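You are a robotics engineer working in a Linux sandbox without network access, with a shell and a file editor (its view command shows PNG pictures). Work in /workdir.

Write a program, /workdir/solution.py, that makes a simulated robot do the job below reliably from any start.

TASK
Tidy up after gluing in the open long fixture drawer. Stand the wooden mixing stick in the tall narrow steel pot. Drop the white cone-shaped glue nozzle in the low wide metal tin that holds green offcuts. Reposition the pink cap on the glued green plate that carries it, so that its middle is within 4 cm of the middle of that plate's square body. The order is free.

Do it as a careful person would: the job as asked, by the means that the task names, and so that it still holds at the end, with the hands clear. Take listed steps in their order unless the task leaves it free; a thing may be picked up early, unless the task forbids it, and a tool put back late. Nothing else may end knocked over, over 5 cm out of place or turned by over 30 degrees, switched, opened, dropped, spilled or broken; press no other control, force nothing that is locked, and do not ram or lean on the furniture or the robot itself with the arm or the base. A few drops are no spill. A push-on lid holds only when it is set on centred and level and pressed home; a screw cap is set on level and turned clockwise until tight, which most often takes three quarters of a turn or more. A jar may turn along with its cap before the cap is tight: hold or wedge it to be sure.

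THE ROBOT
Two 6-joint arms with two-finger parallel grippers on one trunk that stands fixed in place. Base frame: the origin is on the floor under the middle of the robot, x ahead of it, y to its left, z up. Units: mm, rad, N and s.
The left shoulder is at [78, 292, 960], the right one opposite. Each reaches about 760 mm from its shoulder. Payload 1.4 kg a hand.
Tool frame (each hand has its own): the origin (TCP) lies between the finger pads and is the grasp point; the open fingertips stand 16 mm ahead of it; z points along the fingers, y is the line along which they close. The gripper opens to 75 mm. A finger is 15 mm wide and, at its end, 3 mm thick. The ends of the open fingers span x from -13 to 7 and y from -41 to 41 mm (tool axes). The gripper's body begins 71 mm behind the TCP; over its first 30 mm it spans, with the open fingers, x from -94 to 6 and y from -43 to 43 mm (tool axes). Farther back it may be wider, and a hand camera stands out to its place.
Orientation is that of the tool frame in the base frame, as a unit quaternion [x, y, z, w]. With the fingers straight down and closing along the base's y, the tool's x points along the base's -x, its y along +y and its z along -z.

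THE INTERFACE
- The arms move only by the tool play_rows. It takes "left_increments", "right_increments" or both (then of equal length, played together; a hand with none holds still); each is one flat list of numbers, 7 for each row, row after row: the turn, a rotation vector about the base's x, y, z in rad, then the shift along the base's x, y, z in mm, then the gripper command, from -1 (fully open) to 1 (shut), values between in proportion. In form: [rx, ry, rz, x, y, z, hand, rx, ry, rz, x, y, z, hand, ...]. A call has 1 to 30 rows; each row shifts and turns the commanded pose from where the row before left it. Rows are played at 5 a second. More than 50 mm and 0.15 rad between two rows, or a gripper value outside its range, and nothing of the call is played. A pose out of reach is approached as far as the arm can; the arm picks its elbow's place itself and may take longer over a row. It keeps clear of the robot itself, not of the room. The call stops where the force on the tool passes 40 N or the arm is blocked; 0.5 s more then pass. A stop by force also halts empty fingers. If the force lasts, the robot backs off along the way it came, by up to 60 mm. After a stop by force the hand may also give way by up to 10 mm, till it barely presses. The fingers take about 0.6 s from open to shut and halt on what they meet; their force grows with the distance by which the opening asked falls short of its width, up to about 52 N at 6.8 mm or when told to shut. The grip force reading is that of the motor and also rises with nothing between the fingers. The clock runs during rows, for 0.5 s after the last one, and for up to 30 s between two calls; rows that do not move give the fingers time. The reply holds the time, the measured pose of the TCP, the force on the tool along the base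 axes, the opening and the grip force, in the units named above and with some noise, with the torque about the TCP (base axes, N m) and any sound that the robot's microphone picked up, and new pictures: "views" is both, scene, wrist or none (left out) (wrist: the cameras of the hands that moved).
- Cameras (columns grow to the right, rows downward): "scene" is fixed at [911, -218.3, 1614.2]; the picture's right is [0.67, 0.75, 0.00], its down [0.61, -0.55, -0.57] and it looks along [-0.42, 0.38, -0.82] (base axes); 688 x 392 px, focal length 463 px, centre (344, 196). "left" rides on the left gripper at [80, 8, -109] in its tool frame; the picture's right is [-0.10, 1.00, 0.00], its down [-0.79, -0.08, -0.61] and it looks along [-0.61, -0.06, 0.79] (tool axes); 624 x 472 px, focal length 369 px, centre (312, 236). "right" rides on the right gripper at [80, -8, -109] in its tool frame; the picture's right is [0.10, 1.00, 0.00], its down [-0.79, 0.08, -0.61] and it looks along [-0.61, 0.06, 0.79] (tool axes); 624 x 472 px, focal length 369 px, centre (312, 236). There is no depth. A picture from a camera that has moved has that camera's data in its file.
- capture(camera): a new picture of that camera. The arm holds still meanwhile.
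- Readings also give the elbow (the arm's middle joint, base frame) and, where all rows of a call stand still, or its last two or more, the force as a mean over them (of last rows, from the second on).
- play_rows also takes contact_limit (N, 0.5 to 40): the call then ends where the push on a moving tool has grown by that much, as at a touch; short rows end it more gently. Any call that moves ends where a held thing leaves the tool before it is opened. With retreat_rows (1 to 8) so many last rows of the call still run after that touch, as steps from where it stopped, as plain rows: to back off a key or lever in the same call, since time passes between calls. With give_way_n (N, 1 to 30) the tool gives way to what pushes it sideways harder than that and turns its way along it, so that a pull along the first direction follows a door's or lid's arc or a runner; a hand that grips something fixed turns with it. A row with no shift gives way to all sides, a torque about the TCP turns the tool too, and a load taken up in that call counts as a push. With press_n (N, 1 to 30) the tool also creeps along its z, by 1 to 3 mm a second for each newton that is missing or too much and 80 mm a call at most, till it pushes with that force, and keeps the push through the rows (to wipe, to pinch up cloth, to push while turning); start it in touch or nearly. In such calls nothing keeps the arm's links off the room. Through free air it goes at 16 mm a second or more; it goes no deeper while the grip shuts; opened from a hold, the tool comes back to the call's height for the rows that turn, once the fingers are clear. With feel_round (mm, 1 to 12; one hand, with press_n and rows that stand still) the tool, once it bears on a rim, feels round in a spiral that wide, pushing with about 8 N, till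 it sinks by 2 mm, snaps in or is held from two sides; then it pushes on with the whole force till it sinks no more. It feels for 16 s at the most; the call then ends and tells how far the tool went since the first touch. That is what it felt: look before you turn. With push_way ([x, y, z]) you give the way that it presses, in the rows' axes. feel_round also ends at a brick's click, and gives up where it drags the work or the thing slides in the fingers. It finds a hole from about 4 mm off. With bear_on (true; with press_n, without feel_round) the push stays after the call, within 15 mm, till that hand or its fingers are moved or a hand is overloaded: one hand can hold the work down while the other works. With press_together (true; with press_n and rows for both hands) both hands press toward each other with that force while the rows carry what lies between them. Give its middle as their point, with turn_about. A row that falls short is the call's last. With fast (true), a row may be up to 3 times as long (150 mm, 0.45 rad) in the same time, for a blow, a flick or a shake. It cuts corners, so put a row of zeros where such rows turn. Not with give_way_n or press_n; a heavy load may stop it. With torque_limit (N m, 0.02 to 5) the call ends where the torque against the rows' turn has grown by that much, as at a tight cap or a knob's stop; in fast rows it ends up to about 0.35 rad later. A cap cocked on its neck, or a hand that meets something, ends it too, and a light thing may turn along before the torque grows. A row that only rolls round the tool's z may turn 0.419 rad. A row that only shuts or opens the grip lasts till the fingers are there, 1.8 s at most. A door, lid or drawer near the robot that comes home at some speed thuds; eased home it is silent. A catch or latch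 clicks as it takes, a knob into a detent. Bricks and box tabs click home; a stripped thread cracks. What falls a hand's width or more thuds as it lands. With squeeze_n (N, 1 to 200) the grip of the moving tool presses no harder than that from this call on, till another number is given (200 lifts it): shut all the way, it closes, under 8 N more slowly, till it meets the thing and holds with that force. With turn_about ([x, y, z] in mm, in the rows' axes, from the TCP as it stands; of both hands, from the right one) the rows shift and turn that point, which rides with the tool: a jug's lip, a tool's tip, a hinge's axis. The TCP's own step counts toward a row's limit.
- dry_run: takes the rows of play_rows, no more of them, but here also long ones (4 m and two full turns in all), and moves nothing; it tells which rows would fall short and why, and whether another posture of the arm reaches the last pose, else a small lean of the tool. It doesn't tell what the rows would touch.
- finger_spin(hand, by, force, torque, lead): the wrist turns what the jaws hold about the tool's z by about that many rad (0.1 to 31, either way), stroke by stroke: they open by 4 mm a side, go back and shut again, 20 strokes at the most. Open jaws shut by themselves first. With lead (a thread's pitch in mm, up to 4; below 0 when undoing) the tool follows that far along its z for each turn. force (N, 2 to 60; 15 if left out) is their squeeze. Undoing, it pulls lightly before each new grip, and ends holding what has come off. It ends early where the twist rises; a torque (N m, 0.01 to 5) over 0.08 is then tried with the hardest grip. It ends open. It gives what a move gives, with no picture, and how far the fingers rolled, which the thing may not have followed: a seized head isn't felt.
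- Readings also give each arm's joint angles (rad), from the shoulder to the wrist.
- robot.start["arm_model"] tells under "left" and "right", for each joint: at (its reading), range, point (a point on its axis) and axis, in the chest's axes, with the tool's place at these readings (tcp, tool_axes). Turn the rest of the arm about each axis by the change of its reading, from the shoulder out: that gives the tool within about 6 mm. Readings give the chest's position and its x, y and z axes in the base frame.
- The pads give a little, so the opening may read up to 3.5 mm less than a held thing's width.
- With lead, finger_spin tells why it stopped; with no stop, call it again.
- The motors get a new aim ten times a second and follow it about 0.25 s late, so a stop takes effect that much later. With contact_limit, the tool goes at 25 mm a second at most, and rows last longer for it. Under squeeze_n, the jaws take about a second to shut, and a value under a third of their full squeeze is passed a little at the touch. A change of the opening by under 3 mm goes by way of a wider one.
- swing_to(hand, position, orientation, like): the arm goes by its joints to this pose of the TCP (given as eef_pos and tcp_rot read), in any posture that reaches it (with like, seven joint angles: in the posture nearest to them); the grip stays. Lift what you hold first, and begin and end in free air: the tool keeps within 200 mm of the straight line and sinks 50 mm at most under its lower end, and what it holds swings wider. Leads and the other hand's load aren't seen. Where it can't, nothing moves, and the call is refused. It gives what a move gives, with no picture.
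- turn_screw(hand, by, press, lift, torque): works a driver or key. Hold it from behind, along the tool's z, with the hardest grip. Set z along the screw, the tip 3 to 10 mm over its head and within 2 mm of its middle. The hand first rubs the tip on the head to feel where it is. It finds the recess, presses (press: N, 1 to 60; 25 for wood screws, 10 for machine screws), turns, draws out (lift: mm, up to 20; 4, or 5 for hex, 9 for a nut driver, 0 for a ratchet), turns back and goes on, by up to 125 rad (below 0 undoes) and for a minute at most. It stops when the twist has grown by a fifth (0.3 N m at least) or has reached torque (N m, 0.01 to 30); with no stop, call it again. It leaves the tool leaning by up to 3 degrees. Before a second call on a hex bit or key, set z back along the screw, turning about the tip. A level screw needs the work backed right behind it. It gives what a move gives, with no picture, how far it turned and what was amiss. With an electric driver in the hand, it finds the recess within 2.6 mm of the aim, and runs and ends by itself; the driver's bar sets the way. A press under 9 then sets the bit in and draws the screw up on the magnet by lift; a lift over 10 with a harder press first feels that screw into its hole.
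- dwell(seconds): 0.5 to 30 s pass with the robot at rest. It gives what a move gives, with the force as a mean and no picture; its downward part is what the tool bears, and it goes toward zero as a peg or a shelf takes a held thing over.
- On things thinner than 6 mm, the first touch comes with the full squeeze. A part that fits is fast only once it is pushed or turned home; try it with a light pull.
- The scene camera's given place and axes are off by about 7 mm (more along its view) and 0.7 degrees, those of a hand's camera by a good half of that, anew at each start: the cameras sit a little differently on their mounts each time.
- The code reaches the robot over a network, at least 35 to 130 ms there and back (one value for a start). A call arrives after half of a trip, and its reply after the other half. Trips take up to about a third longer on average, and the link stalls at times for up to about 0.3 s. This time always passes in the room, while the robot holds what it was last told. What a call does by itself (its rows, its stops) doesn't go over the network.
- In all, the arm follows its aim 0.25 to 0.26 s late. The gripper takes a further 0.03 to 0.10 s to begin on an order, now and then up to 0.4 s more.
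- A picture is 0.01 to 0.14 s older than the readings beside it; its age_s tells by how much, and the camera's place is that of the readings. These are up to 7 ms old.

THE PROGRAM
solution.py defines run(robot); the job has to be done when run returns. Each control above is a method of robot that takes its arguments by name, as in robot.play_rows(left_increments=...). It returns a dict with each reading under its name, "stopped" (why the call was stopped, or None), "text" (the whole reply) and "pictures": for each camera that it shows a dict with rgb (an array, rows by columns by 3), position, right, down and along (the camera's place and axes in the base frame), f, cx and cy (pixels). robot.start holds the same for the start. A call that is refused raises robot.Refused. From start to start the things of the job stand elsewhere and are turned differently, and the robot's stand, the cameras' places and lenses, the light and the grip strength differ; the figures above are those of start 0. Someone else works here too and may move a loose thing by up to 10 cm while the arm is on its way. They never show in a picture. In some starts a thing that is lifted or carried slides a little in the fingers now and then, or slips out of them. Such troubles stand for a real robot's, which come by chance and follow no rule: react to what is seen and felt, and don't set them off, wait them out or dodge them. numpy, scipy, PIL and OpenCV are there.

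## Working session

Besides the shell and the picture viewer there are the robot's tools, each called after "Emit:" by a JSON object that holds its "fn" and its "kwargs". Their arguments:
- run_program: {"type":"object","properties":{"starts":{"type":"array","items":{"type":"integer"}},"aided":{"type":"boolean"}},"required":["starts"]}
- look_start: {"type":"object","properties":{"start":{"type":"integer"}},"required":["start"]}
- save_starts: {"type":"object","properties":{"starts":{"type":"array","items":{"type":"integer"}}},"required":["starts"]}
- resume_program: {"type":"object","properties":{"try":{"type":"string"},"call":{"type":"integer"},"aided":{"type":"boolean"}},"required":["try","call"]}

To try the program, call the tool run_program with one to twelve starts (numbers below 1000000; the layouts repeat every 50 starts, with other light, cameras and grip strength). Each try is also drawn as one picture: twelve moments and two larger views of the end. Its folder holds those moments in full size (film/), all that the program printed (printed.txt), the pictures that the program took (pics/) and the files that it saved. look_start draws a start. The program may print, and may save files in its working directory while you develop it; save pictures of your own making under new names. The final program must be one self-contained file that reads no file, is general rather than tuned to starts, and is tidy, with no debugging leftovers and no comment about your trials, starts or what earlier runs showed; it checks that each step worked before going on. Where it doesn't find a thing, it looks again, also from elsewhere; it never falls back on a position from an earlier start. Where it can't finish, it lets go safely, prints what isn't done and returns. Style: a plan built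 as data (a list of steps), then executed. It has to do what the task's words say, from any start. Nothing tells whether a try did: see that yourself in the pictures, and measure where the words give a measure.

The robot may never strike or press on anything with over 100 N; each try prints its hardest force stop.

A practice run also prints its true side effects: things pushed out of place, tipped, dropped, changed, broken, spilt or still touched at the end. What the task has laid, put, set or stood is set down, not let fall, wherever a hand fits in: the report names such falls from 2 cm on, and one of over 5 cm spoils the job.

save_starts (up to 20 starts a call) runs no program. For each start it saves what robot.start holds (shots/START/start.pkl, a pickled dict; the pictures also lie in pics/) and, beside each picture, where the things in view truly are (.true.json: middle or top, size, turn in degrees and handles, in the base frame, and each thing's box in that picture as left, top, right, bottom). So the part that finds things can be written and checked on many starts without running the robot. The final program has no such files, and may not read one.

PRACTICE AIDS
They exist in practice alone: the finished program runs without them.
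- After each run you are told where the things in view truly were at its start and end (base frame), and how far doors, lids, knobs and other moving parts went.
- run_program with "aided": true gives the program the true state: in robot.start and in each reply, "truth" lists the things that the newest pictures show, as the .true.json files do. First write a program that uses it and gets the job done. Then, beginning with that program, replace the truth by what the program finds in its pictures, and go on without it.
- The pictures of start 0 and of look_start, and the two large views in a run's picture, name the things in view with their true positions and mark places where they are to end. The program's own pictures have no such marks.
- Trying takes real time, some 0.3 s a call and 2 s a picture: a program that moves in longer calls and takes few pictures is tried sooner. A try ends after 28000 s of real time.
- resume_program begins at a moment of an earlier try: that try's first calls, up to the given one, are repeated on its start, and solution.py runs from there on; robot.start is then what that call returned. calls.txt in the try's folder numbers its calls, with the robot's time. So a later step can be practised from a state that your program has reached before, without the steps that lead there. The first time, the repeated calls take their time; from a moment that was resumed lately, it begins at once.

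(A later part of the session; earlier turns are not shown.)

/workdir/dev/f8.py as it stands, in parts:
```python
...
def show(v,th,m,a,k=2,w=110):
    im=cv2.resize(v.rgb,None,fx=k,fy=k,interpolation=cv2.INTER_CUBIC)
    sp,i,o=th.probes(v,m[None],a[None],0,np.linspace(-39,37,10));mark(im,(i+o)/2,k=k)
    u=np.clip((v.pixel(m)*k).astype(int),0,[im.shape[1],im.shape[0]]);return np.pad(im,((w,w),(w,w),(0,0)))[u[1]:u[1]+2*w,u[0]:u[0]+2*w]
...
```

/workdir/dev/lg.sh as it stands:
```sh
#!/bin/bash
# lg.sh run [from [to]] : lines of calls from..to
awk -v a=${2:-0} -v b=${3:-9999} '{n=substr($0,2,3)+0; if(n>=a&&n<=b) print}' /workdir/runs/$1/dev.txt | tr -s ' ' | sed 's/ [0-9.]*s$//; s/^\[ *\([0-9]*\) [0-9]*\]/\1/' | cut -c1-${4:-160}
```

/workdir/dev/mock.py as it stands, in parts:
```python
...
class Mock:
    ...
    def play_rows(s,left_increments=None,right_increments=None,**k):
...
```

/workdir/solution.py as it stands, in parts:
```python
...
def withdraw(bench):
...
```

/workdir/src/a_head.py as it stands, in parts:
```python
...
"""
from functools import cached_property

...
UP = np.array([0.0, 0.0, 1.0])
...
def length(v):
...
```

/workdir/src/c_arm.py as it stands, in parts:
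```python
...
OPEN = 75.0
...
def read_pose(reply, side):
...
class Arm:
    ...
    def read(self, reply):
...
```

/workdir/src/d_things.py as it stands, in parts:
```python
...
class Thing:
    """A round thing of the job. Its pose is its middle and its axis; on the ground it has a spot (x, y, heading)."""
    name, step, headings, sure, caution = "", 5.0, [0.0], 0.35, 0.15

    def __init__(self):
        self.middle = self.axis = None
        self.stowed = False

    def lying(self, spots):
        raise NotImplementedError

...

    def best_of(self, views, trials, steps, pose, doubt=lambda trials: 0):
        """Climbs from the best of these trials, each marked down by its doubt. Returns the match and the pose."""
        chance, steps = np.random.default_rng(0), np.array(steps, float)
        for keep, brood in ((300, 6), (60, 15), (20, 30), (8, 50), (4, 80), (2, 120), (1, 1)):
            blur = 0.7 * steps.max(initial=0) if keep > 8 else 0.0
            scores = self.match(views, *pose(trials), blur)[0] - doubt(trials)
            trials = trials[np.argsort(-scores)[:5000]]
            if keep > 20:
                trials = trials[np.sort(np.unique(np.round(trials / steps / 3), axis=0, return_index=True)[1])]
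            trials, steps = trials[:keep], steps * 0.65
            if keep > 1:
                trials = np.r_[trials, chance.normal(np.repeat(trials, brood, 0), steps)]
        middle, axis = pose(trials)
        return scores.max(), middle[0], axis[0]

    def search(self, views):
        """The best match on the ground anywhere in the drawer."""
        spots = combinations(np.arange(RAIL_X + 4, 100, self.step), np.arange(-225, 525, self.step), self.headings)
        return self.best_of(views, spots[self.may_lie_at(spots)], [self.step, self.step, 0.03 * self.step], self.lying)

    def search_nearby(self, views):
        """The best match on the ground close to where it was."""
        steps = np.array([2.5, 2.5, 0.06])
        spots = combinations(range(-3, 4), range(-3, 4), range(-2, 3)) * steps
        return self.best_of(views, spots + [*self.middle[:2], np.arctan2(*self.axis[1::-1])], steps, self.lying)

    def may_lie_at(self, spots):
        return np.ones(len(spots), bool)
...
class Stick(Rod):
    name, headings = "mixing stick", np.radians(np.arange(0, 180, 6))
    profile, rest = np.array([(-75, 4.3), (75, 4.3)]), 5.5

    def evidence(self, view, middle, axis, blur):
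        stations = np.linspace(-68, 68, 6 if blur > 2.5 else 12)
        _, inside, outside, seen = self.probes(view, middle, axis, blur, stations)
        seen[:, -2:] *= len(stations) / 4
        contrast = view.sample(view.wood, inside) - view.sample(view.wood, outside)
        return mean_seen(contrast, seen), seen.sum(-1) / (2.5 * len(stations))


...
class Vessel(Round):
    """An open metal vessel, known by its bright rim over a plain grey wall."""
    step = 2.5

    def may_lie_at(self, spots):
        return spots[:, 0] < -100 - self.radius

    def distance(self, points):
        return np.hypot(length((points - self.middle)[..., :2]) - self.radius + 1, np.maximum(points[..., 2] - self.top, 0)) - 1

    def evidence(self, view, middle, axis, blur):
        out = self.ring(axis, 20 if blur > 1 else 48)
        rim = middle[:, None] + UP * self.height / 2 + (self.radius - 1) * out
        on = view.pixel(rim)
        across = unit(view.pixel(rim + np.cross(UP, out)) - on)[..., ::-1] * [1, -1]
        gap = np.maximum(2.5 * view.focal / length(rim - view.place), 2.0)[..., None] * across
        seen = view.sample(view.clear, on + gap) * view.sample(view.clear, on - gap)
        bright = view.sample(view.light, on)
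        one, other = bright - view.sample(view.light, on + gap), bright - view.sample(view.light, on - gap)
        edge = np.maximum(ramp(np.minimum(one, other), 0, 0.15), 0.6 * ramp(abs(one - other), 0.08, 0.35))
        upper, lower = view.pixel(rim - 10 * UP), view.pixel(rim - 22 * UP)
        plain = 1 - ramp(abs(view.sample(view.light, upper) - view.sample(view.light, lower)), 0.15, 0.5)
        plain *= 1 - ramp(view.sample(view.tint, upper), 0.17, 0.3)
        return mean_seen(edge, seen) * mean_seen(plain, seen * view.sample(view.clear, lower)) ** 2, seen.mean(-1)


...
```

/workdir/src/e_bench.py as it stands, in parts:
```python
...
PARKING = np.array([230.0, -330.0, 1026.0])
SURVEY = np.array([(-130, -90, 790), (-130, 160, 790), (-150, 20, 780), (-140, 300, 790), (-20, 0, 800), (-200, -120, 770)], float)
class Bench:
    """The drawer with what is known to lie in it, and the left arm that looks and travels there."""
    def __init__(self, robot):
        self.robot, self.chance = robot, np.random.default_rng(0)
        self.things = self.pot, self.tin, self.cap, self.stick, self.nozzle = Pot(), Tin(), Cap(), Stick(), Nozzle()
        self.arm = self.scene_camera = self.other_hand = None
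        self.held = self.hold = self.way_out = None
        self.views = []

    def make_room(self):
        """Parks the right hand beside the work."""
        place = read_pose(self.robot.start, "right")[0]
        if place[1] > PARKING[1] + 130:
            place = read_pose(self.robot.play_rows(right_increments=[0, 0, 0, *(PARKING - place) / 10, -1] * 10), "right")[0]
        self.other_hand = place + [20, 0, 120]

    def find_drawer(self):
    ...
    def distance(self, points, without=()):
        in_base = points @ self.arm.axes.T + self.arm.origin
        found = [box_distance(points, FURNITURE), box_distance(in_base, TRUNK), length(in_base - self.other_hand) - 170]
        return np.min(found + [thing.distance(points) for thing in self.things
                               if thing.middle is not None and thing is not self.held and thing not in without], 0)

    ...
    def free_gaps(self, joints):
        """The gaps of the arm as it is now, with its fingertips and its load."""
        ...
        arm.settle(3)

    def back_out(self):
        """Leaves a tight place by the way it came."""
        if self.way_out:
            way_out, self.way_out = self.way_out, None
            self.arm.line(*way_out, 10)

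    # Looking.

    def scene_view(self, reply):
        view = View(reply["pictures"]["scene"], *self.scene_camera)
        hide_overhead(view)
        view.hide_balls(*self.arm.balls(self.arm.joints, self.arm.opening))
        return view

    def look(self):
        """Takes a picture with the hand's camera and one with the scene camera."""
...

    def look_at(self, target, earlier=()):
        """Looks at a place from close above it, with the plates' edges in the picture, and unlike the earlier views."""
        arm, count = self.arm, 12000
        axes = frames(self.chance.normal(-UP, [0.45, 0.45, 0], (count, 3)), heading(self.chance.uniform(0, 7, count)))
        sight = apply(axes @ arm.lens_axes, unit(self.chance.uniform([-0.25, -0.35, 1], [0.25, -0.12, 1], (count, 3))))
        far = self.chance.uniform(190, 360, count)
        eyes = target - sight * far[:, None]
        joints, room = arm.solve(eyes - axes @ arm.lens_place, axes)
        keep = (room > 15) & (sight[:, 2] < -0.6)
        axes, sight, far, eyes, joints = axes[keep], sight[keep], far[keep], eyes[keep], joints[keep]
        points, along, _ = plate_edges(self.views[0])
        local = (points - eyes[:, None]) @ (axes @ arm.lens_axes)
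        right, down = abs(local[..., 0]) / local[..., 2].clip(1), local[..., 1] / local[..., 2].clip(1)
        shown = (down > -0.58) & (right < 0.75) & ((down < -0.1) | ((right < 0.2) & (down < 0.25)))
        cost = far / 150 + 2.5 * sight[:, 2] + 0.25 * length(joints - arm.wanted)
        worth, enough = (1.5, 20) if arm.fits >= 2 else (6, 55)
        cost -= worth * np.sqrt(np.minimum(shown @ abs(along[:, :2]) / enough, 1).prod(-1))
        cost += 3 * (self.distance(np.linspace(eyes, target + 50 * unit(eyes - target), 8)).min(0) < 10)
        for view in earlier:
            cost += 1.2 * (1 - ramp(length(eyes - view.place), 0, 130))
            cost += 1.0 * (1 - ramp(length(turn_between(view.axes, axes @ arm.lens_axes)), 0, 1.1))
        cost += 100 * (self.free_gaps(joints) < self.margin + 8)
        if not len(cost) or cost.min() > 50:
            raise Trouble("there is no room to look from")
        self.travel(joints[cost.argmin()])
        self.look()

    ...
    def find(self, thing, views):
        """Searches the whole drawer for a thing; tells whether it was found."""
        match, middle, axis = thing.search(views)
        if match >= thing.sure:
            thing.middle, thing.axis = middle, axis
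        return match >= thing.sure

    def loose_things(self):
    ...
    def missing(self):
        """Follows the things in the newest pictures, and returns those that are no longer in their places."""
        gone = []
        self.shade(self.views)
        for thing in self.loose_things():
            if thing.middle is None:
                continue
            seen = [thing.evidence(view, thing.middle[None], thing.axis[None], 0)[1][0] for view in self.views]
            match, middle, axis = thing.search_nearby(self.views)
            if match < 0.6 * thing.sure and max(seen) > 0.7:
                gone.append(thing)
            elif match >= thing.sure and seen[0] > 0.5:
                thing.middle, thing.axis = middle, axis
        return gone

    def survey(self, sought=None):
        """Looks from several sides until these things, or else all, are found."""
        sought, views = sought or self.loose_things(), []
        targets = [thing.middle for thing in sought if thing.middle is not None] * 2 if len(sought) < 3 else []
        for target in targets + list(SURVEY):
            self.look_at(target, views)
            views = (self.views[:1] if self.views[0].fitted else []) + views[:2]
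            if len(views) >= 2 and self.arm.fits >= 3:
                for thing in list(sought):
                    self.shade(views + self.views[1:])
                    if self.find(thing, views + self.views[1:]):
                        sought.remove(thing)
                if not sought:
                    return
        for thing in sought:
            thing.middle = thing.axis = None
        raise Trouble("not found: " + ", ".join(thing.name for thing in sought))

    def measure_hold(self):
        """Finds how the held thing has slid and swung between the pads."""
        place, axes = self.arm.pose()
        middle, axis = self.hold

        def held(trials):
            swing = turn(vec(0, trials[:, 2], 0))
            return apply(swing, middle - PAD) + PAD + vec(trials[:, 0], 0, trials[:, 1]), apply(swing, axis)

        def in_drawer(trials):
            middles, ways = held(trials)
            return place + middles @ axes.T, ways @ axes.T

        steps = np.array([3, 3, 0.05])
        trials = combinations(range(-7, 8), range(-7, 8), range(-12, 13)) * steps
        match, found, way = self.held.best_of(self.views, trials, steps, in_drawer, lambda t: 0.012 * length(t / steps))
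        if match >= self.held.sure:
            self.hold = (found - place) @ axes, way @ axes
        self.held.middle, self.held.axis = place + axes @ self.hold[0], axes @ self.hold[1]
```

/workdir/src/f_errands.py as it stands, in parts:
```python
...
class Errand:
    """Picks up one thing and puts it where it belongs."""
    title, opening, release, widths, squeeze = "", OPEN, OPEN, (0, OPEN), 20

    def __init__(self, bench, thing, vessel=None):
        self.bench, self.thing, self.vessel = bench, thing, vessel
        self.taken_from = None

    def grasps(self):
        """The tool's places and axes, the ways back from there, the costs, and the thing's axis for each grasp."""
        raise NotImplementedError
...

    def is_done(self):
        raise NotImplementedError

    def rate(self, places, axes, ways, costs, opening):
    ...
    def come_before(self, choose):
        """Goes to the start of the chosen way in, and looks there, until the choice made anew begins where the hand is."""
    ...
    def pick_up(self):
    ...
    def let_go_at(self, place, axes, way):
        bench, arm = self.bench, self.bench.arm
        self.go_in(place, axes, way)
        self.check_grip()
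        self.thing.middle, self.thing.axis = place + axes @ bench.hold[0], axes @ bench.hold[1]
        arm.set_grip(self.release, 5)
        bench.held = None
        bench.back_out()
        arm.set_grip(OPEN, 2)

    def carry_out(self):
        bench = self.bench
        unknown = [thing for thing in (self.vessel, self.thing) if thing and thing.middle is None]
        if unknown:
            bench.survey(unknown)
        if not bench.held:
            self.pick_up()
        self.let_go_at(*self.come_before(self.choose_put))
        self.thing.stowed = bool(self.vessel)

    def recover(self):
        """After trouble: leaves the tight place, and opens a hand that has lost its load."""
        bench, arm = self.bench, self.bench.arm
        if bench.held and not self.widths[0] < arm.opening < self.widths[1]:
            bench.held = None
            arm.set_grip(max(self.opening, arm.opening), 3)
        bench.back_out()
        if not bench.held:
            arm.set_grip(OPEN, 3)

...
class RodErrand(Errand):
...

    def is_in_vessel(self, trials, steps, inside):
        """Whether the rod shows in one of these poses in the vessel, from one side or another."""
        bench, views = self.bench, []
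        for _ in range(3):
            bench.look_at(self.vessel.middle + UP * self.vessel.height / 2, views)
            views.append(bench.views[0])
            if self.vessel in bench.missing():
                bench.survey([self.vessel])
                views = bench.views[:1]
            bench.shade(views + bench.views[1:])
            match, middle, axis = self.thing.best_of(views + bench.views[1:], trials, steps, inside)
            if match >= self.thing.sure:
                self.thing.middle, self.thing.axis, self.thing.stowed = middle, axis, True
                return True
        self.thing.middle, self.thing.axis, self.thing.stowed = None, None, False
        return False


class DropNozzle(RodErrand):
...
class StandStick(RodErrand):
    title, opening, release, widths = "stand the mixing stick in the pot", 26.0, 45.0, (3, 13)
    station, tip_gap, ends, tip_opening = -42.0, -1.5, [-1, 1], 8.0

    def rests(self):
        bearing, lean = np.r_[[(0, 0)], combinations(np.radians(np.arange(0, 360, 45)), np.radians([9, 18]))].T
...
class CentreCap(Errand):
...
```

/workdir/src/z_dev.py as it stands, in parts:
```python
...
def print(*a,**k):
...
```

View /workdir/dev/a.png

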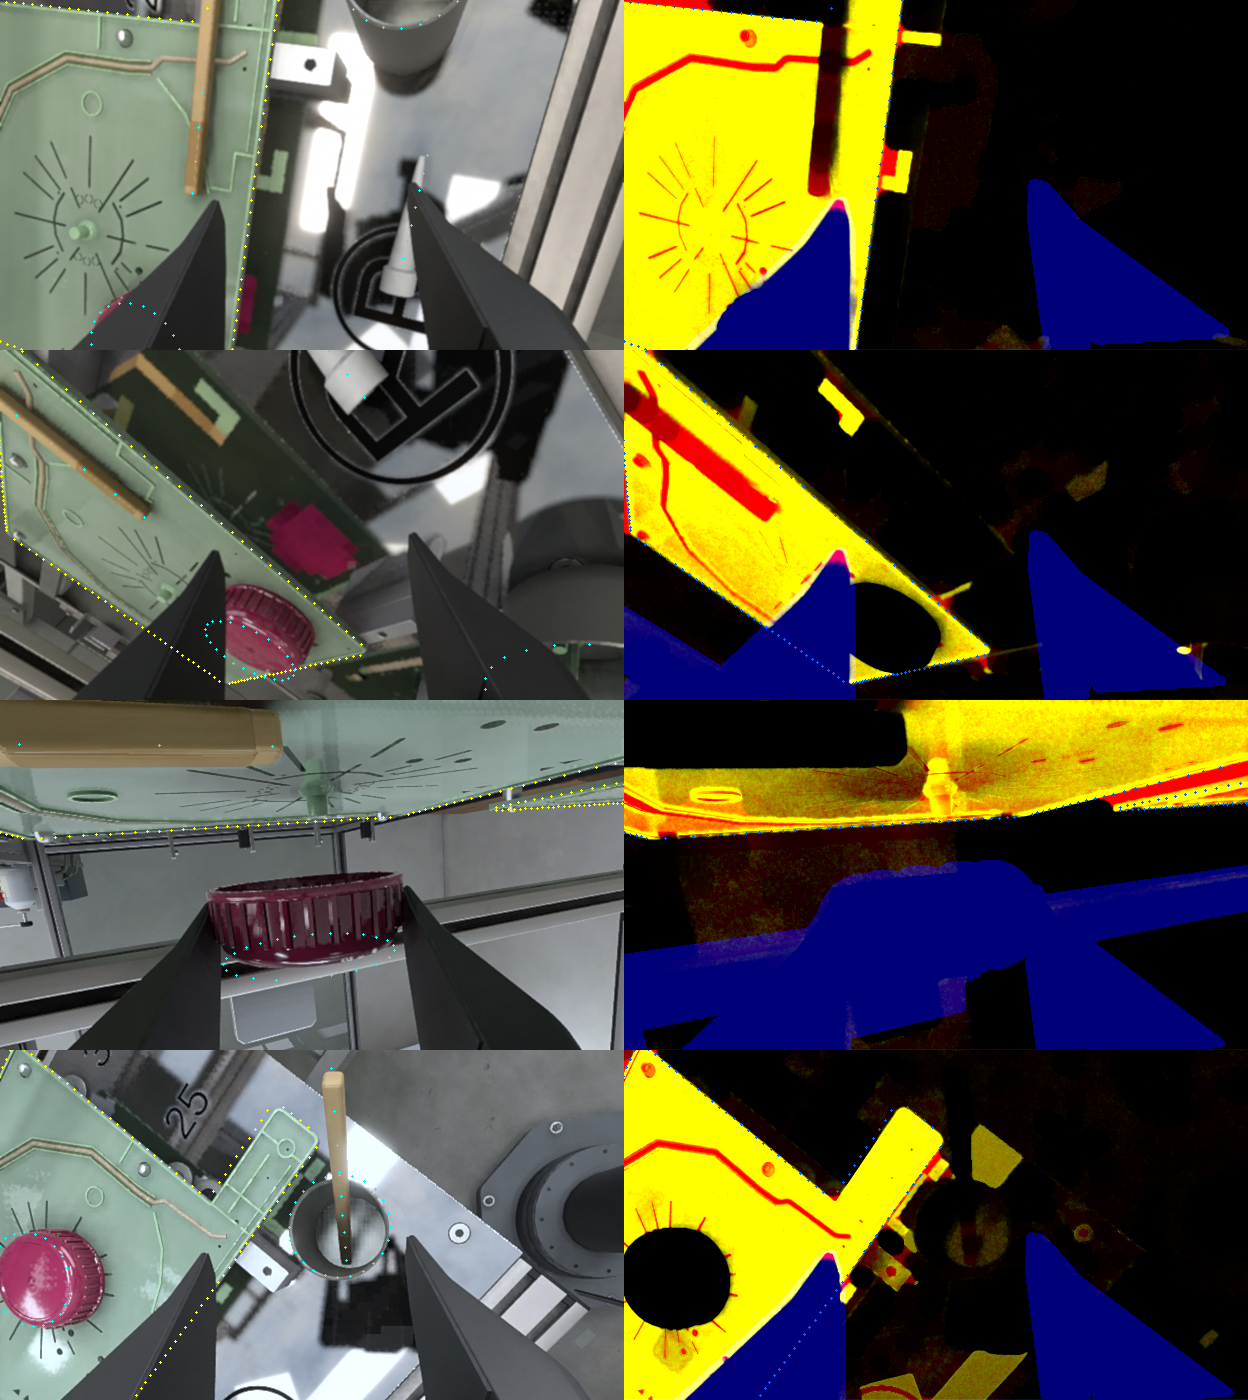

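```bash
cd /workdir; sed -i 's/sp,i,o=th.probes/sp,i,o,_=th.probes/' dev/f8.py; python - <<'E'
p='src/d_things.py'; s=open(p).read()
s=s.replace('''        self.stowed = False
''','''        self.stowed, self.vague = False, 0.0

    def place_at(self, middle, axis, vague=0.0):
        self.middle, self.axis, self.vague = middle, axis, vague
''')
s=s.replace('''    def best_of(self, views, trials, steps, pose, doubt=lambda trials: 0):''','''    def best_of(self, views, trials, steps, pose, least_blur, doubt=lambda trials: 0):''')
s=s.replace("blur = 0.7 * steps.max(initial=0) if keep > 8 else 0.0","blur = max(0.7 * steps.max(), least_blur)")
s=s.replace("0.03 * self.step], self.lying)","0.03 * self.step], self.lying, self.slack + 0.8)")
s=s.replace("steps, self.lying)\n\n    def may_lie_at","steps, self.lying, self.slack)\n\n    def may_lie_at")
s=s.replace('''name, step, headings, sure, caution = "", 5.0, [0.0], 0.35, 0.15''','''name, step, headings, sure, caution, slack = "", 5.0, [0.0], 0.35, 0.15, 1.2''')
s=s.replace("20 if blur > 1 else 48","20 if blur > 1.5 else 48")
s=s.replace('''    step = 2.5
''','''    step, slack = 2.5, 0.0
''')
s=s.replace('''name, headings = "mixing stick", np.radians(np.arange(0, 180, 6))''','''name, headings, slack = "mixing stick", np.radians(np.arange(0, 180, 6)), 1.6''')
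open(p,'w').write(s)

p='src/e_bench.py'; s=open(p).read()
s=s.replace("[thing.distance(points) for thing in self.things\n","[thing.distance(points) - thing.vague for thing in self.things\n")
s=s.replace('''        if match >= thing.sure:
            thing.middle, thing.axis = middle, axis
        return''','''        if match >= thing.sure:
            thing.place_at(middle, axis)
        return''')
s=s.replace('''seen[0] > 0.5:
                thing.middle, thing.axis = middle, axis''','''seen[0] > 0.5:
                thing.place_at(middle, axis)''')
s=s.replace('''        for thing in sought:
            thing.middle = thing.axis = None
''','')
s=s.replace("in_drawer, lambda t: 0.012 * length(t / steps))","in_drawer, self.held.slack,\n                                              lambda trials: 0.012 * length(trials / steps))")
s=s.replace("self.held.middle, self.held.axis = place + axes @ self.hold[0], axes @ self.hold[1]","self.held.place_at(place + axes @ self.hold[0], axes @ self.hold[1])")
s=s.replace('''    def make_room(self):
        """Parks the right hand beside the work."""
        place = read_pose(self.robot.start, "right")[0]
        if place[1] > PARKING[1] + 130:
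            place = read_pose(self.robot.play_rows(right_increments=[0, 0, 0, *(PARKING - place) / 10, -1] * 10), "right")[0]
        self.other_hand = place + [20, 0, 120]
''','''    def has_room(self):
        return self.other_hand[1] < PARKING[1] + 130

    def make_room(self):
        """Parks the right hand beside the work."""
        if not self.has_room():
            reply = self.robot.play_rows(right_increments=[0, 0, 0, *(PARKING - self.other_hand) / 12, -1] * 12)
            self.other_hand = read_pose(reply, "right")[0]
''')
s=s.replace("self.arm = self.scene_camera = self.other_hand = None","self.arm = self.scene_camera = None\n        self.other_hand = read_pose(robot.start, \"right\")[0]")
s=s.replace("length(in_base - self.other_hand) - 170","length(in_base - self.other_hand - 120 * UP) - 170")
s=s.replace('''    # Looking.
''','''    def withdraw(self):
        self.look_at(SURVEY[2], least_gap=75)

    def is_clear(self):
        return not self.held and self.free_gaps(self.arm.joints) > 40

    # Looking.
''')
s=s.replace("def look_at(self, target, earlier=()):","def look_at(self, target, earlier=(), least_gap=0):")
s=s.replace("< self.margin + 8)","< max(self.margin + 8, least_gap))")
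open(p,'w').write(s)

p='src/f_errands.py'; s=open(p).read()
s=s.replace('''        self.taken_from = None
''','''        self.taken_from, self.tried = None, False
''')
s=s.replace('''        self.thing.middle, self.thing.axis = place + axes @ bench.hold[0], axes @ bench.hold[1]
''','''        self.thing.place_at(place + axes @ bench.hold[0], axes @ bench.hold[1], self.topples)
''')
s=s.replace('''title, opening, release, widths, squeeze = "", OPEN, OPEN, (0, OPEN), 20''','''title, opening, release, widths, squeeze, topples = "", OPEN, OPEN, (0, OPEN), 20, 0.0''')
s=s.replace('''    station, tip_gap, ends, tip_opening = -42.0, -1.5, [-1, 1], 8.0''','''    station, tip_gap, ends, tip_opening, topples = -42.0, -1.5, [-1, 1], 8.0, 45.0''')
a=s.index("    def carry_out(self):"); b=s.index("    def recover(self):")
s=s[:a]+'''    def carry_out(self):
        bench = self.bench
        sought = [thing for thing in (self.vessel, self.thing) if thing in bench.loose_things() and (self.tried or thing.middle is None)]
        self.tried = True
        if sought:
            bench.survey(sought)
        if not bench.held:
            self.pick_up()
        self.let_go_at(*self.come_before(self.choose_put))

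'''+s[b:]
s=s.replace('''        bench, views = self.bench, []
        for _ in range(3):''','''        bench, views = self.bench, []
        self.thing.stowed = True
        for _ in range(3):''')
s=s.replace('''trials, steps, inside)
            if match >= self.thing.sure:
                self.thing.middle, self.thing.axis, self.thing.stowed = middle, axis, True
                return True
        self.thing.middle, self.thing.axis, self.thing.stowed = None, None, False
''','''trials, steps, inside, self.thing.slack + 0.5)
            if match >= self.thing.sure:
                self.thing.place_at(middle, axis, self.topples / 3)
                return True
        self.thing.stowed = False
''')
s=s.replace('''    def is_done(self):
        raise NotImplementedError
''','''    def is_in_place(self):
        raise NotImplementedError

    def is_done(self):
        return not self.bench.held and (not self.vessel or self.vessel.middle is not None) and self.is_in_place()
''')
s=s.replace("    def is_done(self):\n        def inside","    def is_in_place(self):\n        def inside").replace("    def is_done(self):\n        bench = self.bench\n        bench.look_at","    def is_in_place(self):\n        bench = self.bench\n        bench.look_at")
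open(p,'w').write(s)
E
cat > src/g_plan.py <<'E'
# ---------------------------------------------------------------- the plan

Step = namedtuple("Step", "title action check needed recover give_up", defaults=(False, None, None))
TRIES, ROUNDS = 3, 2


def make_plan(bench):
    errands = [DropNozzle(bench, bench.nozzle, bench.tin), CentreCap(bench, bench.cap), StandStick(bench, bench.stick, bench.pot)]
    return [Step("park the right hand", bench.make_room, bench.has_room, needed=True),
            Step("find the drawer", bench.find_drawer, lambda: bench.arm is not None, needed=True),
            Step("survey the drawer", bench.survey, lambda: bench.arm.fits >= 3, needed=True),
            *(Step(errand.title, errand.carry_out, errand.is_done, False, errand.recover, errand.give_up) for errand in errands),
            Step("take the hand away", bench.withdraw, bench.is_clear)]


def perform(step, troubles):
    """Tries a step until its check holds, and tells whether it does."""
    def attempt(part):
        try:
            return part() if part else None
        except troubles as trouble:
            print(f"{step.title}: {trouble}")
            if part is not step.recover:
                attempt(step.recover)

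    for _ in range(TRIES):
        attempt(step.action)
        if attempt(step.check):
            return True
    attempt(step.give_up)
    return False


def run(robot):
    plan = make_plan(Bench(robot))
    left = list(plan)
    for _ in range(ROUNDS):
        for step in list(left):
            if perform(step, (Trouble, robot.Refused)):
                left.remove(step)
            elif step.needed:
                break
        if not left:
            print("all done")
            return
        left = [step for step in plan if step in left or step is plan[-1]]
    print("not done:", "; ".join(step.title for step in left[:-1]) or left[0].title)
E
sed -i 's/^from functools import cached_property/from collections import namedtuple\nfrom functools import cached_property/' src/a_head.py; ./build.sh; cd dev;  export OMP_NUM_THREADS=1 OPENBLAS_NUM_THREADS=1; python mock.py 0 | cut -c1-100;  python h2.py 010_start0 011_start{1,2,3}
```

```text
1377 solution.py
0 look 0.4s
  glue nozzle  z [ 0.    0.17 -0.98] gap 16 room 57 | z [ 0.22  0.65 -0.73] axis [-0.2  -0.74 -0.64]
  pink cap     z [ 0.58  0.58 -0.57] gap 14 room 72 | z [ 0.75  0.32 -0.57] axis [0. 0. 1.] gap 15 r
  mixing stick z [ 0.24  0.34 -0.91] gap 8 room 41 | z [ 0.36 -0.8  -0.47] axis [ 0.    0.16 -0.99] 
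```

Emit:
{"fn": "run_program", "kwargs": {"starts": [2,3,5,6,21,8], "aided": true}}

```text
start 2: the program ran to its end; ended at 195 s after 86 calls; force stops 0; side effects: none; picture: runs/012_start2/film.png
truly, at the start (base frame, mm): mixing stick middle [482.0, 20.0, 808.0], turned -45.0 degrees; stick pot middle [391.0, 74.0, 797.0], turned -58.0 degrees; glue nozzle middle [445.0, 160.0, 767.0], turned -45.0 degrees; scrap tin middle [586.0, 286.0, 785.0], turned -120.0 degrees; pink cap middle [618.0, 132.0, 815.0], turned -45.0 degrees; glued right-hand green plate middle [583.0, 13.0, 805.0], turned -45.0 degrees; short fixture drawer middle [485.0, -498.0, 750.0], slid to 0.0 (shut 0.0, open 420.0); glued left-hand green plate middle [594.0, -571.0, 805.0], turned -45.0 degrees; sprue offcut middle [577.0, 271.0, 779.0], turned -120.0 degrees; sprue offcut middle [577.0, 302.0, 779.0], turned -120.0 degrees; sprue offcut middle [604.0, 286.0, 779.0], turned -120.0 degrees; long fixture drawer middle [627.0, 244.0, 752.0], slid to 420.0 (shut 0.0, open 420.0)
truly, at the end (base frame, mm): mixing stick middle [381.0, 60.0, 831.0], turned -34.0 degrees; stick pot middle [391.0, 74.0, 797.0], turned -58.0 degrees; glue nozzle middle [586.0, 288.0, 789.0], turned -70.0 degrees; scrap tin middle [587.0, 288.0, 785.0], turned -119.0 degrees; pink cap middle [609.0, 51.0, 815.0], turned -77.0 degrees; glued right-hand green plate middle [584.0, 13.0, 805.0], turned -45.0 degrees; sprue offcut middle [578.0, 272.0, 779.0], turned -119.0 degrees; sprue offcut middle [605.0, 288.0, 779.0], turned -119.0 degrees; sprue offcut middle [577.0, 303.0, 779.0], turned -119.0 degrees; long fixture drawer middle [627.0, 244.0, 752.0], slid to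 420.0 (shut 0.0, open 420.0); short fixture drawer middle [485.0, -498.0, 750.0], slid to 0.0 (shut 0.0, open 420.0); glued left-hand green plate middle [594.0, -571.0, 805.0], turned -45.0 degrees; glued left-hand green plate middle [878.0, 307.0, 805.0], turned -45.0 degrees
truly, parts that move: short fixture drawer slides from 0 (shut) to 420 (open) mm: 0 at the start, 0 to 0 on the way, 0 at the end; long fixture drawer slides from 0 (shut) to 420 (open) mm: 420 at the start, 420 to 420 on the way, 420 at the end
all done

start 3: the program ran to its end; ended at 302 s after 142 calls; force stops 0; side effects: none; picture: runs/012_start3/film.png
truly, at the start (base frame, mm): mixing stick middle [552.0, -50.0, 808.0], turned -45.0 degrees; stick pot middle [414.0, 21.0, 797.0], turned -16.0 degrees; glue nozzle middle [516.0, 89.0, 767.0], turned -45.0 degrees; scrap tin middle [668.0, 269.0, 785.0], turned -35.0 degrees; pink cap middle [688.0, 61.0, 815.0], turned -45.0 degrees; glued right-hand green plate middle [654.0, -58.0, 805.0], turned -45.0 degrees; short fixture drawer middle [556.0, -568.0, 750.0], slid to 0.0 (shut 0.0, open 420.0)
truly, at the end (base frame, mm): stick pot middle [414.0, 20.0, 797.0], turned -16.0 degrees; glue nozzle middle [668.0, 269.0, 789.0], turned -44.0 degrees; scrap tin middle [668.0, 269.0, 785.0], turned -35.0 degrees; pink cap middle [688.0, -29.0, 815.0], turned -27.0 degrees; glued right-hand green plate middle [655.0, -58.0, 805.0], turned -45.0 degrees; long fixture drawer middle [697.0, 173.0, 752.0], slid to 419.9 (shut 0.0, open 420.0); sprue offcut middle [683.0, 259.0, 779.0], turned -35.0 degrees; glued left-hand green plate middle [948.0, 236.0, 805.0], turned -45.0 degrees; short fixture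 drawer middle [556.0, -568.0, 750.0], slid to 0.0 (shut 0.0, open 420.0)
truly, parts that move: short fixture drawer slides from 0 (shut) to 420 (open) mm: 0 at the start, 0 to 0 on the way, 0 at the end; long fixture drawer slides from 0 (shut) to 420 (open) mm: 420 at the start, 419.9 to 420 on the way, 419.9 at the end
set the pink cap on the plate's middle: there is no room to put the pink cap down
set the pink cap on the plate's middle: there is no room to put the pink cap down
set the pink cap on the plate's middle: there is no room to put the pink cap down
all done

start 5: the program ran to its end; ended at 300 s after 153 calls; force stops 0; side effects: none; picture: runs/012_start5/film.png
truly, at the start (base frame, mm): mixing stick middle [552.0, 20.0, 808.0], turned -45.0 degrees; stick pot middle [422.0, 98.0, 797.0], turned 111.0 degrees; glue nozzle middle [516.0, 160.0, 767.0], turned -45.0 degrees; scrap tin middle [613.0, 247.0, 785.0], turned -34.0 degrees; pink cap middle [688.0, 132.0, 815.0], turned -45.0 degrees; glued right-hand green plate middle [654.0, 13.0, 805.0], turned -45.0 degrees; sprue offcut middle [597.0, 239.0, 779.0], turned -34.0 degrees; sprue offcut middle [614.0, 265.0, 779.0], turned -34.0 degrees; sprue offcut middle [628.0, 237.0, 779.0], turned -34.0 degrees
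truly, at the end (base frame, mm): mixing stick middle [415.0, 97.0, 839.0], turned 114.0 degrees; stick pot middle [422.0, 98.0, 797.0], turned 111.0 degrees; glue nozzle middle [614.0, 246.0, 789.0], turned -67.0 degrees; scrap tin middle [613.0, 247.0, 785.0], turned -34.0 degrees; pink cap middle [680.0, 46.0, 815.0], turned -68.0 degrees; glued right-hand green plate middle [655.0, 12.0, 805.0], turned -45.0 degrees; sprue offcut middle [596.0, 240.0, 779.0], turned -34.0 degrees; sprue offcut middle [628.0, 237.0, 779.0], turned -34.0 degrees; sprue offcut middle [614.0, 265.0, 779.0], turned -34.0 degrees; long fixture drawer middle [698.0, 244.0, 752.0], slid to 419.7 (shut 0.0, open 420.0); rubber stamp middle [230.0, -605.0, 799.0], turned -40.0 degrees; glued left-hand green plate middle [948.0, 307.0, 805.0], turned -45.0 degrees
truly, parts that move: long fixture drawer slides from 0 (shut) to 420 (open) mm: 420 at the start, 419.7 to 420 on the way, 419.7 at the end
set the pink cap on the plate's middle: stopped in row 1 (left hand): the held thing left the tool; the commanded pose is now the measured one
set the pink cap on the plate's middle: something holds the arm up
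all done

start 6: the program ran to its end; ended at 213 s after 98 calls; force stops 0; side effects: none; picture: runs/012_start6/film.png
truly, at the start (base frame, mm): mixing stick middle [517.0, 56.0, 808.0], turned -45.0 degrees; stick pot middle [375.0, 78.0, 797.0], turned -117.0 degrees; glue nozzle middle [480.0, 196.0, 767.0], turned -45.0 degrees; scrap tin middle [632.0, 358.0, 785.0], turned 37.0 degrees; pink cap middle [653.0, 167.0, 815.0], turned -45.0 degrees; glued right-hand green plate middle [619.0, 48.0, 805.0], turned -45.0 degrees; short fixture drawer middle [520.0, -462.0, 750.0], slid to 0.0 (shut 0.0, open 420.0); glued left-hand green plate middle [629.0, -535.0, 805.0], turned -45.0 degrees; sprue offcut middle [616.0, 365.0, 779.0], turned 37.0 degrees; sprue offcut middle [635.0, 340.0, 779.0], turned 37.0 degrees; sprue offcut middle [646.0, 369.0, 779.0], turned 37.0 degrees
truly, at the end (base frame, mm): mixing stick middle [369.0, 63.0, 831.0], turned -21.0 degrees; stick pot middle [375.0, 79.0, 797.0], turned -117.0 degrees; glue nozzle middle [629.0, 362.0, 790.0], turned -70.0 degrees; scrap tin middle [632.0, 359.0, 785.0], turned 38.0 degrees; pink cap middle [649.0, 78.0, 815.0], turned -36.0 degrees; glued right-hand green plate middle [619.0, 48.0, 805.0], turned -45.0 degrees; short fixture drawer middle [520.0, -462.0, 750.0], slid to 0.0 (shut 0.0, open 420.0); long fixture drawer middle [662.0, 279.0, 752.0], slid to 420.0 (shut 0.0, open 420.0); sprue offcut middle [615.0, 366.0, 779.0], turned 38.0 degrees; glued left-hand green plate middle [629.0, -535.0, 805.0], turned -45.0 degrees; glued left-hand green plate middle [913.0, 342.0, 805.0], turned -45.0 degrees
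truly, parts that move: short fixture drawer slides from 0 (shut) to 420 (open) mm: 0 at the start, 0 to 0 on the way, 0 at the end; long fixture drawer slides from 0 (shut) to 420 (open) mm: 420 at the start, 419.9 to 420 on the way, 420 at the end
all done

start 21: the program ran to its end; ended at 210 s after 92 calls; force stops 0; side effects: none; picture: runs/012_start21/film.png
truly, at the start (base frame, mm): mixing stick middle [588.0, -15.0, 808.0], turned -45.0 degrees; stick pot middle [470.0, 14.0, 797.0], turned 103.0 degrees; glue nozzle middle [551.0, 125.0, 767.0], turned -45.0 degrees; scrap tin middle [771.0, 333.0, 785.0], turned 178.0 degrees; pink cap middle [724.0, 97.0, 815.0], turned -45.0 degrees; glued right-hand green plate middle [689.0, -23.0, 805.0], turned -45.0 degrees
truly, at the end (base frame, mm): mixing stick middle [473.0, -3.0, 831.0], turned 7.0 degrees; stick pot middle [470.0, 14.0, 797.0], turned 103.0 degrees; glue nozzle middle [771.0, 332.0, 789.0], turned -80.0 degrees; scrap tin middle [771.0, 333.0, 785.0], turned 178.0 degrees; pink cap middle [710.0, 3.0, 815.0], turned -45.0 degrees; glued right-hand green plate middle [690.0, -22.0, 805.0], turned -45.0 degrees; long fixture drawer middle [733.0, 209.0, 752.0], slid to 420.0 (shut 0.0, open 420.0); sprue offcut middle [753.0, 333.0, 779.0], turned 178.0 degrees; sprue offcut middle [780.0, 317.0, 779.0], turned 178.0 degrees; glued left-hand green plate middle [984.0, 272.0, 805.0], turned -45.0 degrees; rubber stamp middle [265.0, -640.0, 799.0], turned -40.0 degrees
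truly, parts that move: long fixture drawer slides from 0 (shut) to 420 (open) mm: 420 at the start, 420 to 420 on the way, 420 at the end
all done

start 8: the program ran to its end; ended at 226 s after 103 calls; force stops 0; side effects: none; picture: runs/012_start8/film.png
truly, at the start (base frame, mm): mixing stick middle [552.0, -50.0, 808.0], turned -45.0 degrees; stick pot middle [449.0, 22.0, 797.0], turned -109.0 degrees; glue nozzle middle [516.0, 90.0, 767.0], turned -45.0 degrees; scrap tin middle [616.0, 181.0, 785.0], turned 58.0 degrees; pink cap middle [688.0, 61.0, 815.0], turned -45.0 degrees; glued right-hand green plate middle [654.0, -58.0, 805.0], turned -45.0 degrees; sprue offcut middle [599.0, 182.0, 779.0], turned 58.0 degrees
truly, at the end (base frame, mm): mixing stick middle [456.0, 6.0, 832.0], turned 111.0 degrees; stick pot middle [449.0, 22.0, 797.0], turned -109.0 degrees; glue nozzle middle [616.0, 181.0, 788.0], turned -53.0 degrees; scrap tin middle [616.0, 181.0, 785.0], turned 58.0 degrees; pink cap middle [690.0, -30.0, 815.0], turned -44.0 degrees; glued right-hand green plate middle [654.0, -58.0, 805.0], turned -45.0 degrees; sprue offcut middle [598.0, 183.0, 779.0], turned 58.0 degrees; sprue offcut middle [625.0, 165.0, 779.0], turned 58.0 degrees; sprue offcut middle [626.0, 197.0, 779.0], turned 58.0 degrees; long fixture drawer middle [697.0, 173.0, 752.0], slid to 420.0 (shut 0.0, open 420.0); glued left-hand green plate middle [948.0, 237.0, 805.0], turned -45.0 degrees; rubber stamp middle [230.0, -675.0, 799.0], turned -40.0 degrees
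truly, parts that move: long fixture drawer slides from 0 (shut) to 420 (open) mm: 420 at the start, 420 to 420 on the way, 420 at the end
all done
```

```bash
cd /workdir; dev/lg.sh 012_start3 0 150 130 | grep -v "^[0-9]* look" | head -60; echo; dev/lg.sh 012_start5 40 125 130
```

```text
8 search glue nozzle 4 0.52 err [ 0.9 -2.9 -0.2] 2deg
8 grasp [-202.8 -2.4 781.8] z [0.08, 0.18, -0.98] y [-1.0, -0.04, -0.09] hold [35. 0. 9.1] gap 16 room 41
11 search_nearby steel pot 2 0.00 err [-6. -8.2 0.5] 0deg
11 search_nearby glue nozzle 2 0.43 err [-1.3 -1. -0.2] 3deg
11 grasp [-205.4 -0.6 781.8] z [0.08, 0.18, -0.98] y [-0.99, -0.05, -0.09] hold [35. 0. 9.1] gap 16 room 41
19 miss [-0. 0.1 -0. 0.3 0.1 0.2] [-1.4 -0.4 -1. ]
20 grip 0 -> 19.5
22 put [-226. 212.5 834.8] z [0.04, 0.81, -0.58] axis [0.17, -0.62, -0.77] gap 21 room 50
25 measure_hold glue nozzle 2 0.31 err [0.5 1.5 0.4] 14deg
25 search_nearby scrap tin 2 0.24 err [ 9.8 11.9 0. ] 0deg
25 put [-226. 210.6 835.7] z [0.04, 0.82, -0.57] axis [0.17, -0.62, -0.77] gap 22 room 56
26 miss [-0.2 -0.7 -0.2 -0.3 -0. -0. ] [0.8 2.7 8.6]
32 miss [-0. -0.1 0.1 -0.2 0.3 0.1] [-0.9 0.9 0.8]
37 is_in_vessel glue nozzle 2 0.40 err [ 0. 28.2 16.4] 77deg
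37 grasp [-65.3 61.1 821.1] z [0.69, 0.53, -0.5] y [-0.61, 0.79, 0.0] hold [ 1.3 -0. 9.9] gap 13 room 58
38 TRUE moved pink cap [-60.1 69.5 815. ] -> [-47.4 8.7 815. ] [0. 0. 1.]
40 search_nearby steel pot 2 0.00 err [-6. -8.2 0.5] 0deg
40 search_nearby pink cap 2 0.02 err [ 2.8 49.3 0. ] 0deg
40 MISSING ['pink cap']
46 grasp [-52.1 2.2 822.6] z [0.47, 0.61, -0.64] y [-0.79, 0.61, -0.0] hold [ 1.1 -0. 10.6] gap 15 room 9
47 miss [-0.2 -0.6 -0.4 0. -0.3 -0.1] [2.7 1.3 8.5]
51 grasp [-52.5 0.7 822.6] z [0.47, 0.61, -0.64] y [-0.79, 0.61, -0.0] hold [ 1.1 -0. 10.6] gap 15 room 10
54 miss [-0.2 0.9 -0.5 0.5 -0.2 -0.3] [-2.2 1.4 -7.5]
59 miss [-0.1 -0.1 0.1 -0.2 -0.2 -0.3] [0.1 0.6 0.2]
60 grip 0 -> 71.9
61 miss [ 0. -0.6 -0.9 0.5 -0.1 -0.3] [ 3. 0.3 11.4]
62 put [-23.8 -6.9 823.6] z [0.7, 0.3, -0.64] axis [-0.0, 0.0, 1.0] gap 16 room 13
64 measure_hold pink cap 2 0.65 err [-0.1 -0.2 1.2] 3deg
64 search_nearby mixing stick 2 0.00 err [ 9.8 9.2 -0.5] 14deg
64 PRINT set the pink cap on the plate's middle: there is no room to put the pink cap down
64 PRINT set the pink cap on the plate's middle: there is no room to put the pink cap down
64 PRINT set the pink cap on the plate's middle: there is no room to put the pink cap down
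70 miss [-0.1 0.1 0.1 0.3 -0.1 -0. ] [-1.6 0.1 -2.1]
72 TRUE moved pink cap [-46. 8.7 815. ] -> [-50.2 8.7 815. ] [0. 0. 1.]
73 grasp [ -81.7 -148.6 818.6] z [0.42, 0.18, -0.89] y [-0.91, -0.01, -0.42] hold [-42.5 0. 20. ] gap 6 room 39
77 grasp [ -81.8 -147.7 818.6] z [0.42, 0.17, -0.89] y [-0.91, -0.0, -0.42] hold [-42.5 0. 20. ] gap 6 room 41
85 miss [-0.1 0.6 0.1 -0.9 0. 0.1] [ 1.2 1.7 -5.3]
86 TRUE moved mixing stick [ -76.4 -105.1 808. ] -> [ -75.7 -104.4 811. ] [-0. -1. -0.]
86 grip 0 -> 7.4
88 put [-219. -151.8 886.7] z [0.36, -0.88, -0.31] axis [-0.11, 0.11, -0.99] gap 11 room 42
91 measure_hold mixing stick 2 0.75 err [ 1. 1.3 -2.8] 4deg
91 search_nearby steel pot 2 0.26 err [4.8 0.7 0.5] 0deg
91 put [-218. -153.4 891.2] z [0.36, -0.88, -0.32] axis [-0.11, 0.11, -0.99] gap 13 room 43
98 miss [-0.2 0.4 -0.1 0.1 -0.3 -0.5] [-0.2 1.2 -1.2]
100 miss [ 0.1 -0.4 -0.8 0.8 -0.8 0.1] [ 1.5 -0.5 8.3]
103 is_in_vessel mixing stick 2 0.68 err [ 0.2 -0. -1.4] 2deg
111 grasp [-56.6 10.3 820.1] z [0.88, -0.23, -0.42] y [0.26, 0.97, -0.0] hold [1.2 0. 9.5] gap 12 room 56
117 search_nearby steel pot 2 0.29 err [1.2 1.2 0.5] 0deg
117 grasp [-60.4 12.3 820.1] z [0.88, -0.23, -0.42] y [0.26, 0.97, -0.0] hold [1.2 0. 9.5] gap 12 room 57
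125 TRUE moved pink cap [-49.5 9.4 815. ] -> [-47.4 11.5 815. ] [0. 0. 1.]
125 miss [ 0.1 0. -0.1 0.5 0.4 0. ] [-0.8 -0. -1.8]
126 grip 0 -> 72.2
128 put [ -8. 2.9 821.1] z [0.9, 0.13, -0.42] axis [0.0, -0.0, 1.0] gap 13 room 40
130 measure_hold pink cap 2 0.29 err [ 0.6 -1.9 2.5] 9deg
130 search_nearby steel pot 2 0.00 err [-8.6 -6.6 0.5] 0deg
130 put [ -8. 2.9 821.1] z [0.9, 0.13, -0.42] axis [0.0, -0.0, 1.0] gap 13 room 41
134 miss [-0. 0.2 -0.3 0. -0. 0. ] [ 0.6 0.2 -0.5]
142 PRINT all done

41 look 6 [-119 46 865]
41 search_nearby steel pot 2 0.00 err [-8.3 -6.7 0.5] 0deg
41 grasp [-69.5 66.9 821.1] z [0.8, 0.33, -0.5] y [-0.38, 0.92, 0.0] hold [ 1.3 -0. 9.9] gap 13 room 69
49 TRUE moved pink cap [-60.3 69.7 815. ] -> [-51.1 74.7 815. ] [0. 0. 1.]
49 miss [ 0. 0.6 0.5 0.4 0. -0.4] [ -4. -2.3 -10.7]
50 TRUE moved pink cap [-51.1 74.7 815. ] -> [-45.5 83.1 815. ] [0. 0. 1.]
50 REPLY stopped in row 1 (left hand): the held thing left the tool; the commanded pose is now the measured one ['stopped in row 1
50 PRINT set the pink cap on the plate's middle: stopped in row 1 (left hand): the held thing left the tool; the commanded pose is
51 miss [ 0.1 -0.5 0.2 -1.1 0.4 0.2] [2.3 2. 7. ]
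54 miss [-0.1 0.1 -2.1 1.4 -0. 0.1] [2.5 1.7 9.4]
55 miss [-0. -0.1 -1.5 0.8 0.1 -0.4] [2.6 1.9 9.5]
56 miss [-0. -0.2 -1.2 0.6 -0.9 0.2] [ 3.2 -1.5 8.6]
58 look 7 [-28 -15 897]
62 miss [ 0. -0.1 -1.4 0.9 0.1 0.1] [1.9 0.9 7.7]
63 miss [ 0. 0.1 -1.7 1.2 -0.2 -0.5] [2.6 0.2 7.1]
63 PRINT set the pink cap on the plate's middle: something holds the arm up
65 miss [-0.2 0.2 -1.9 1.3 -1. -0.6] [3.2 0.2 7.4]
66 miss [-0.1 0.3 -2.3 2. 0.1 -0.2] [1.1 1.4 8.3]
67 miss [-0. 0. -1.2 0.5 0.1 0. ] [2.3 1.2 7.2]
68 miss [ 0. 0.1 -1.4 0.6 -1.1 0.1] [ 4.1 -1.9 6.3]
70 look 8 [-44 -22 922]
72 look 9 [-47 41 897]
74 miss [ 0.4 -0. -1.6 0.9 1.3 0.1] [3.6 2. 8. ]
75 miss [ 0.2 0.2 -1.7 0.2 0.8 -0.1] [5.3 3.7 8.2]
79 look 10 [-120 62 868]
79 grasp [-51. 76. 821.1] z [0.61, 0.61, -0.5] y [-0.71, 0.71, 0.0] hold [ 1.3 -0. 9.9] gap 13 room 43
80 miss [ 0.3 -0.5 0.4 -1.5 0.4 -0.6] [ 3.5 -0.4 7.1]
82 look 11 [-92 35 863]
82 search_nearby mixing stick 2 0.29 err [-3.9 2. -0.5] 5deg
82 grasp [-52.9 74.5 821.1] z [0.61, 0.61, -0.5] y [-0.71, 0.71, 0.0] hold [ 1.3 -0. 9.9] gap 13 room 45
87 miss [ 0. -0.1 -0.3 -0.8 -0.1 -0.4] [3.8 1.3 5.9]
90 TRUE moved pink cap [-45.5 81.7 815. ] -> [-42.6 80.3 815. ] [0. 0. 1.]
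90 miss [-0.1 0.1 -0.4 0.2 -0.1 -0. ] [0.7 0.9 1.2]
91 grip 0 -> 72.5
93 put [ -7.3 0.9 822.1] z [0.8, 0.34, -0.5] axis [0.0, 0.0, 1.0] gap 14 room 43
97 measure_hold pink cap 2 0.47 err [ 1.7 -0.4 1. ] 3deg
97 look 12 [ -6 1 857]
97 search_nearby mixing stick 2 0.16 err [ 0.7 -0.4 -0.5] 1deg
97 put [-20.7 -1. 821.4] z [0.77, 0.33, -0.55] axis [0.0, -0.0, 1.0] gap 13 room 47
98 miss [ 0. -0.6 -0.3 -0.6 0.4 -0.2] [ 3.9 2.6 11.3]
104 miss [ 0. -0. 0.4 -0.4 0. 0.2] [-0.6 -0.8 -1.7]
109 look 13 [-20 -28 894]
109 grasp [ -79.1 -146.7 819.1] z [0.25, 0.18, -0.95] y [0.97, 0.01, 0.26] hold [38.7 -0. 19. ] gap 7 room 32
113 miss [ 0. -0.2 -1.5 0.5 -1. -0. ] [ 4.9 -2.5 7.8]
115 look 14 [ -89 -154 878]
115 grasp [ -79.5 -147.1 819.1] z [0.25, 0.17, -0.95] y [0.97, 0.0, 0.26] hold [38.7 -0. 19. ] gap 7 room 35
116 miss [-0.1 -0.5 -2.1 1.5 -0.1 -0.3] [ 4. 1.2 14.5]
118 miss [-0.1 0.1 -2.6 1.8 0.1 -0.2] [ 5.2 1.9 11.2]
119 miss [ 0. -0.4 -0.9 0. -0.3 0.1] [ 5.4 -0.8 8.4]
120 miss [ 0.1 -0.4 -0.6 -0.5 -0.1 -0.3] [ 5.8 -0.5 7.4]
121 miss [ 0.1 -0.3 -0.5 -0.1 0.2 0.1] [3.4 0. 6.1]
123 miss [-0.1 0.7 -0.9 -0. -0.3 -0.1] [ 2.7 0.4 -2.2]
124 TRUE moved mixing stick [ -77.3 -105.6 808. ] -> [ -86.5 -103.5 810. ] [ 0. -1. -0.]
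124 grip 0 -> 6.7
```

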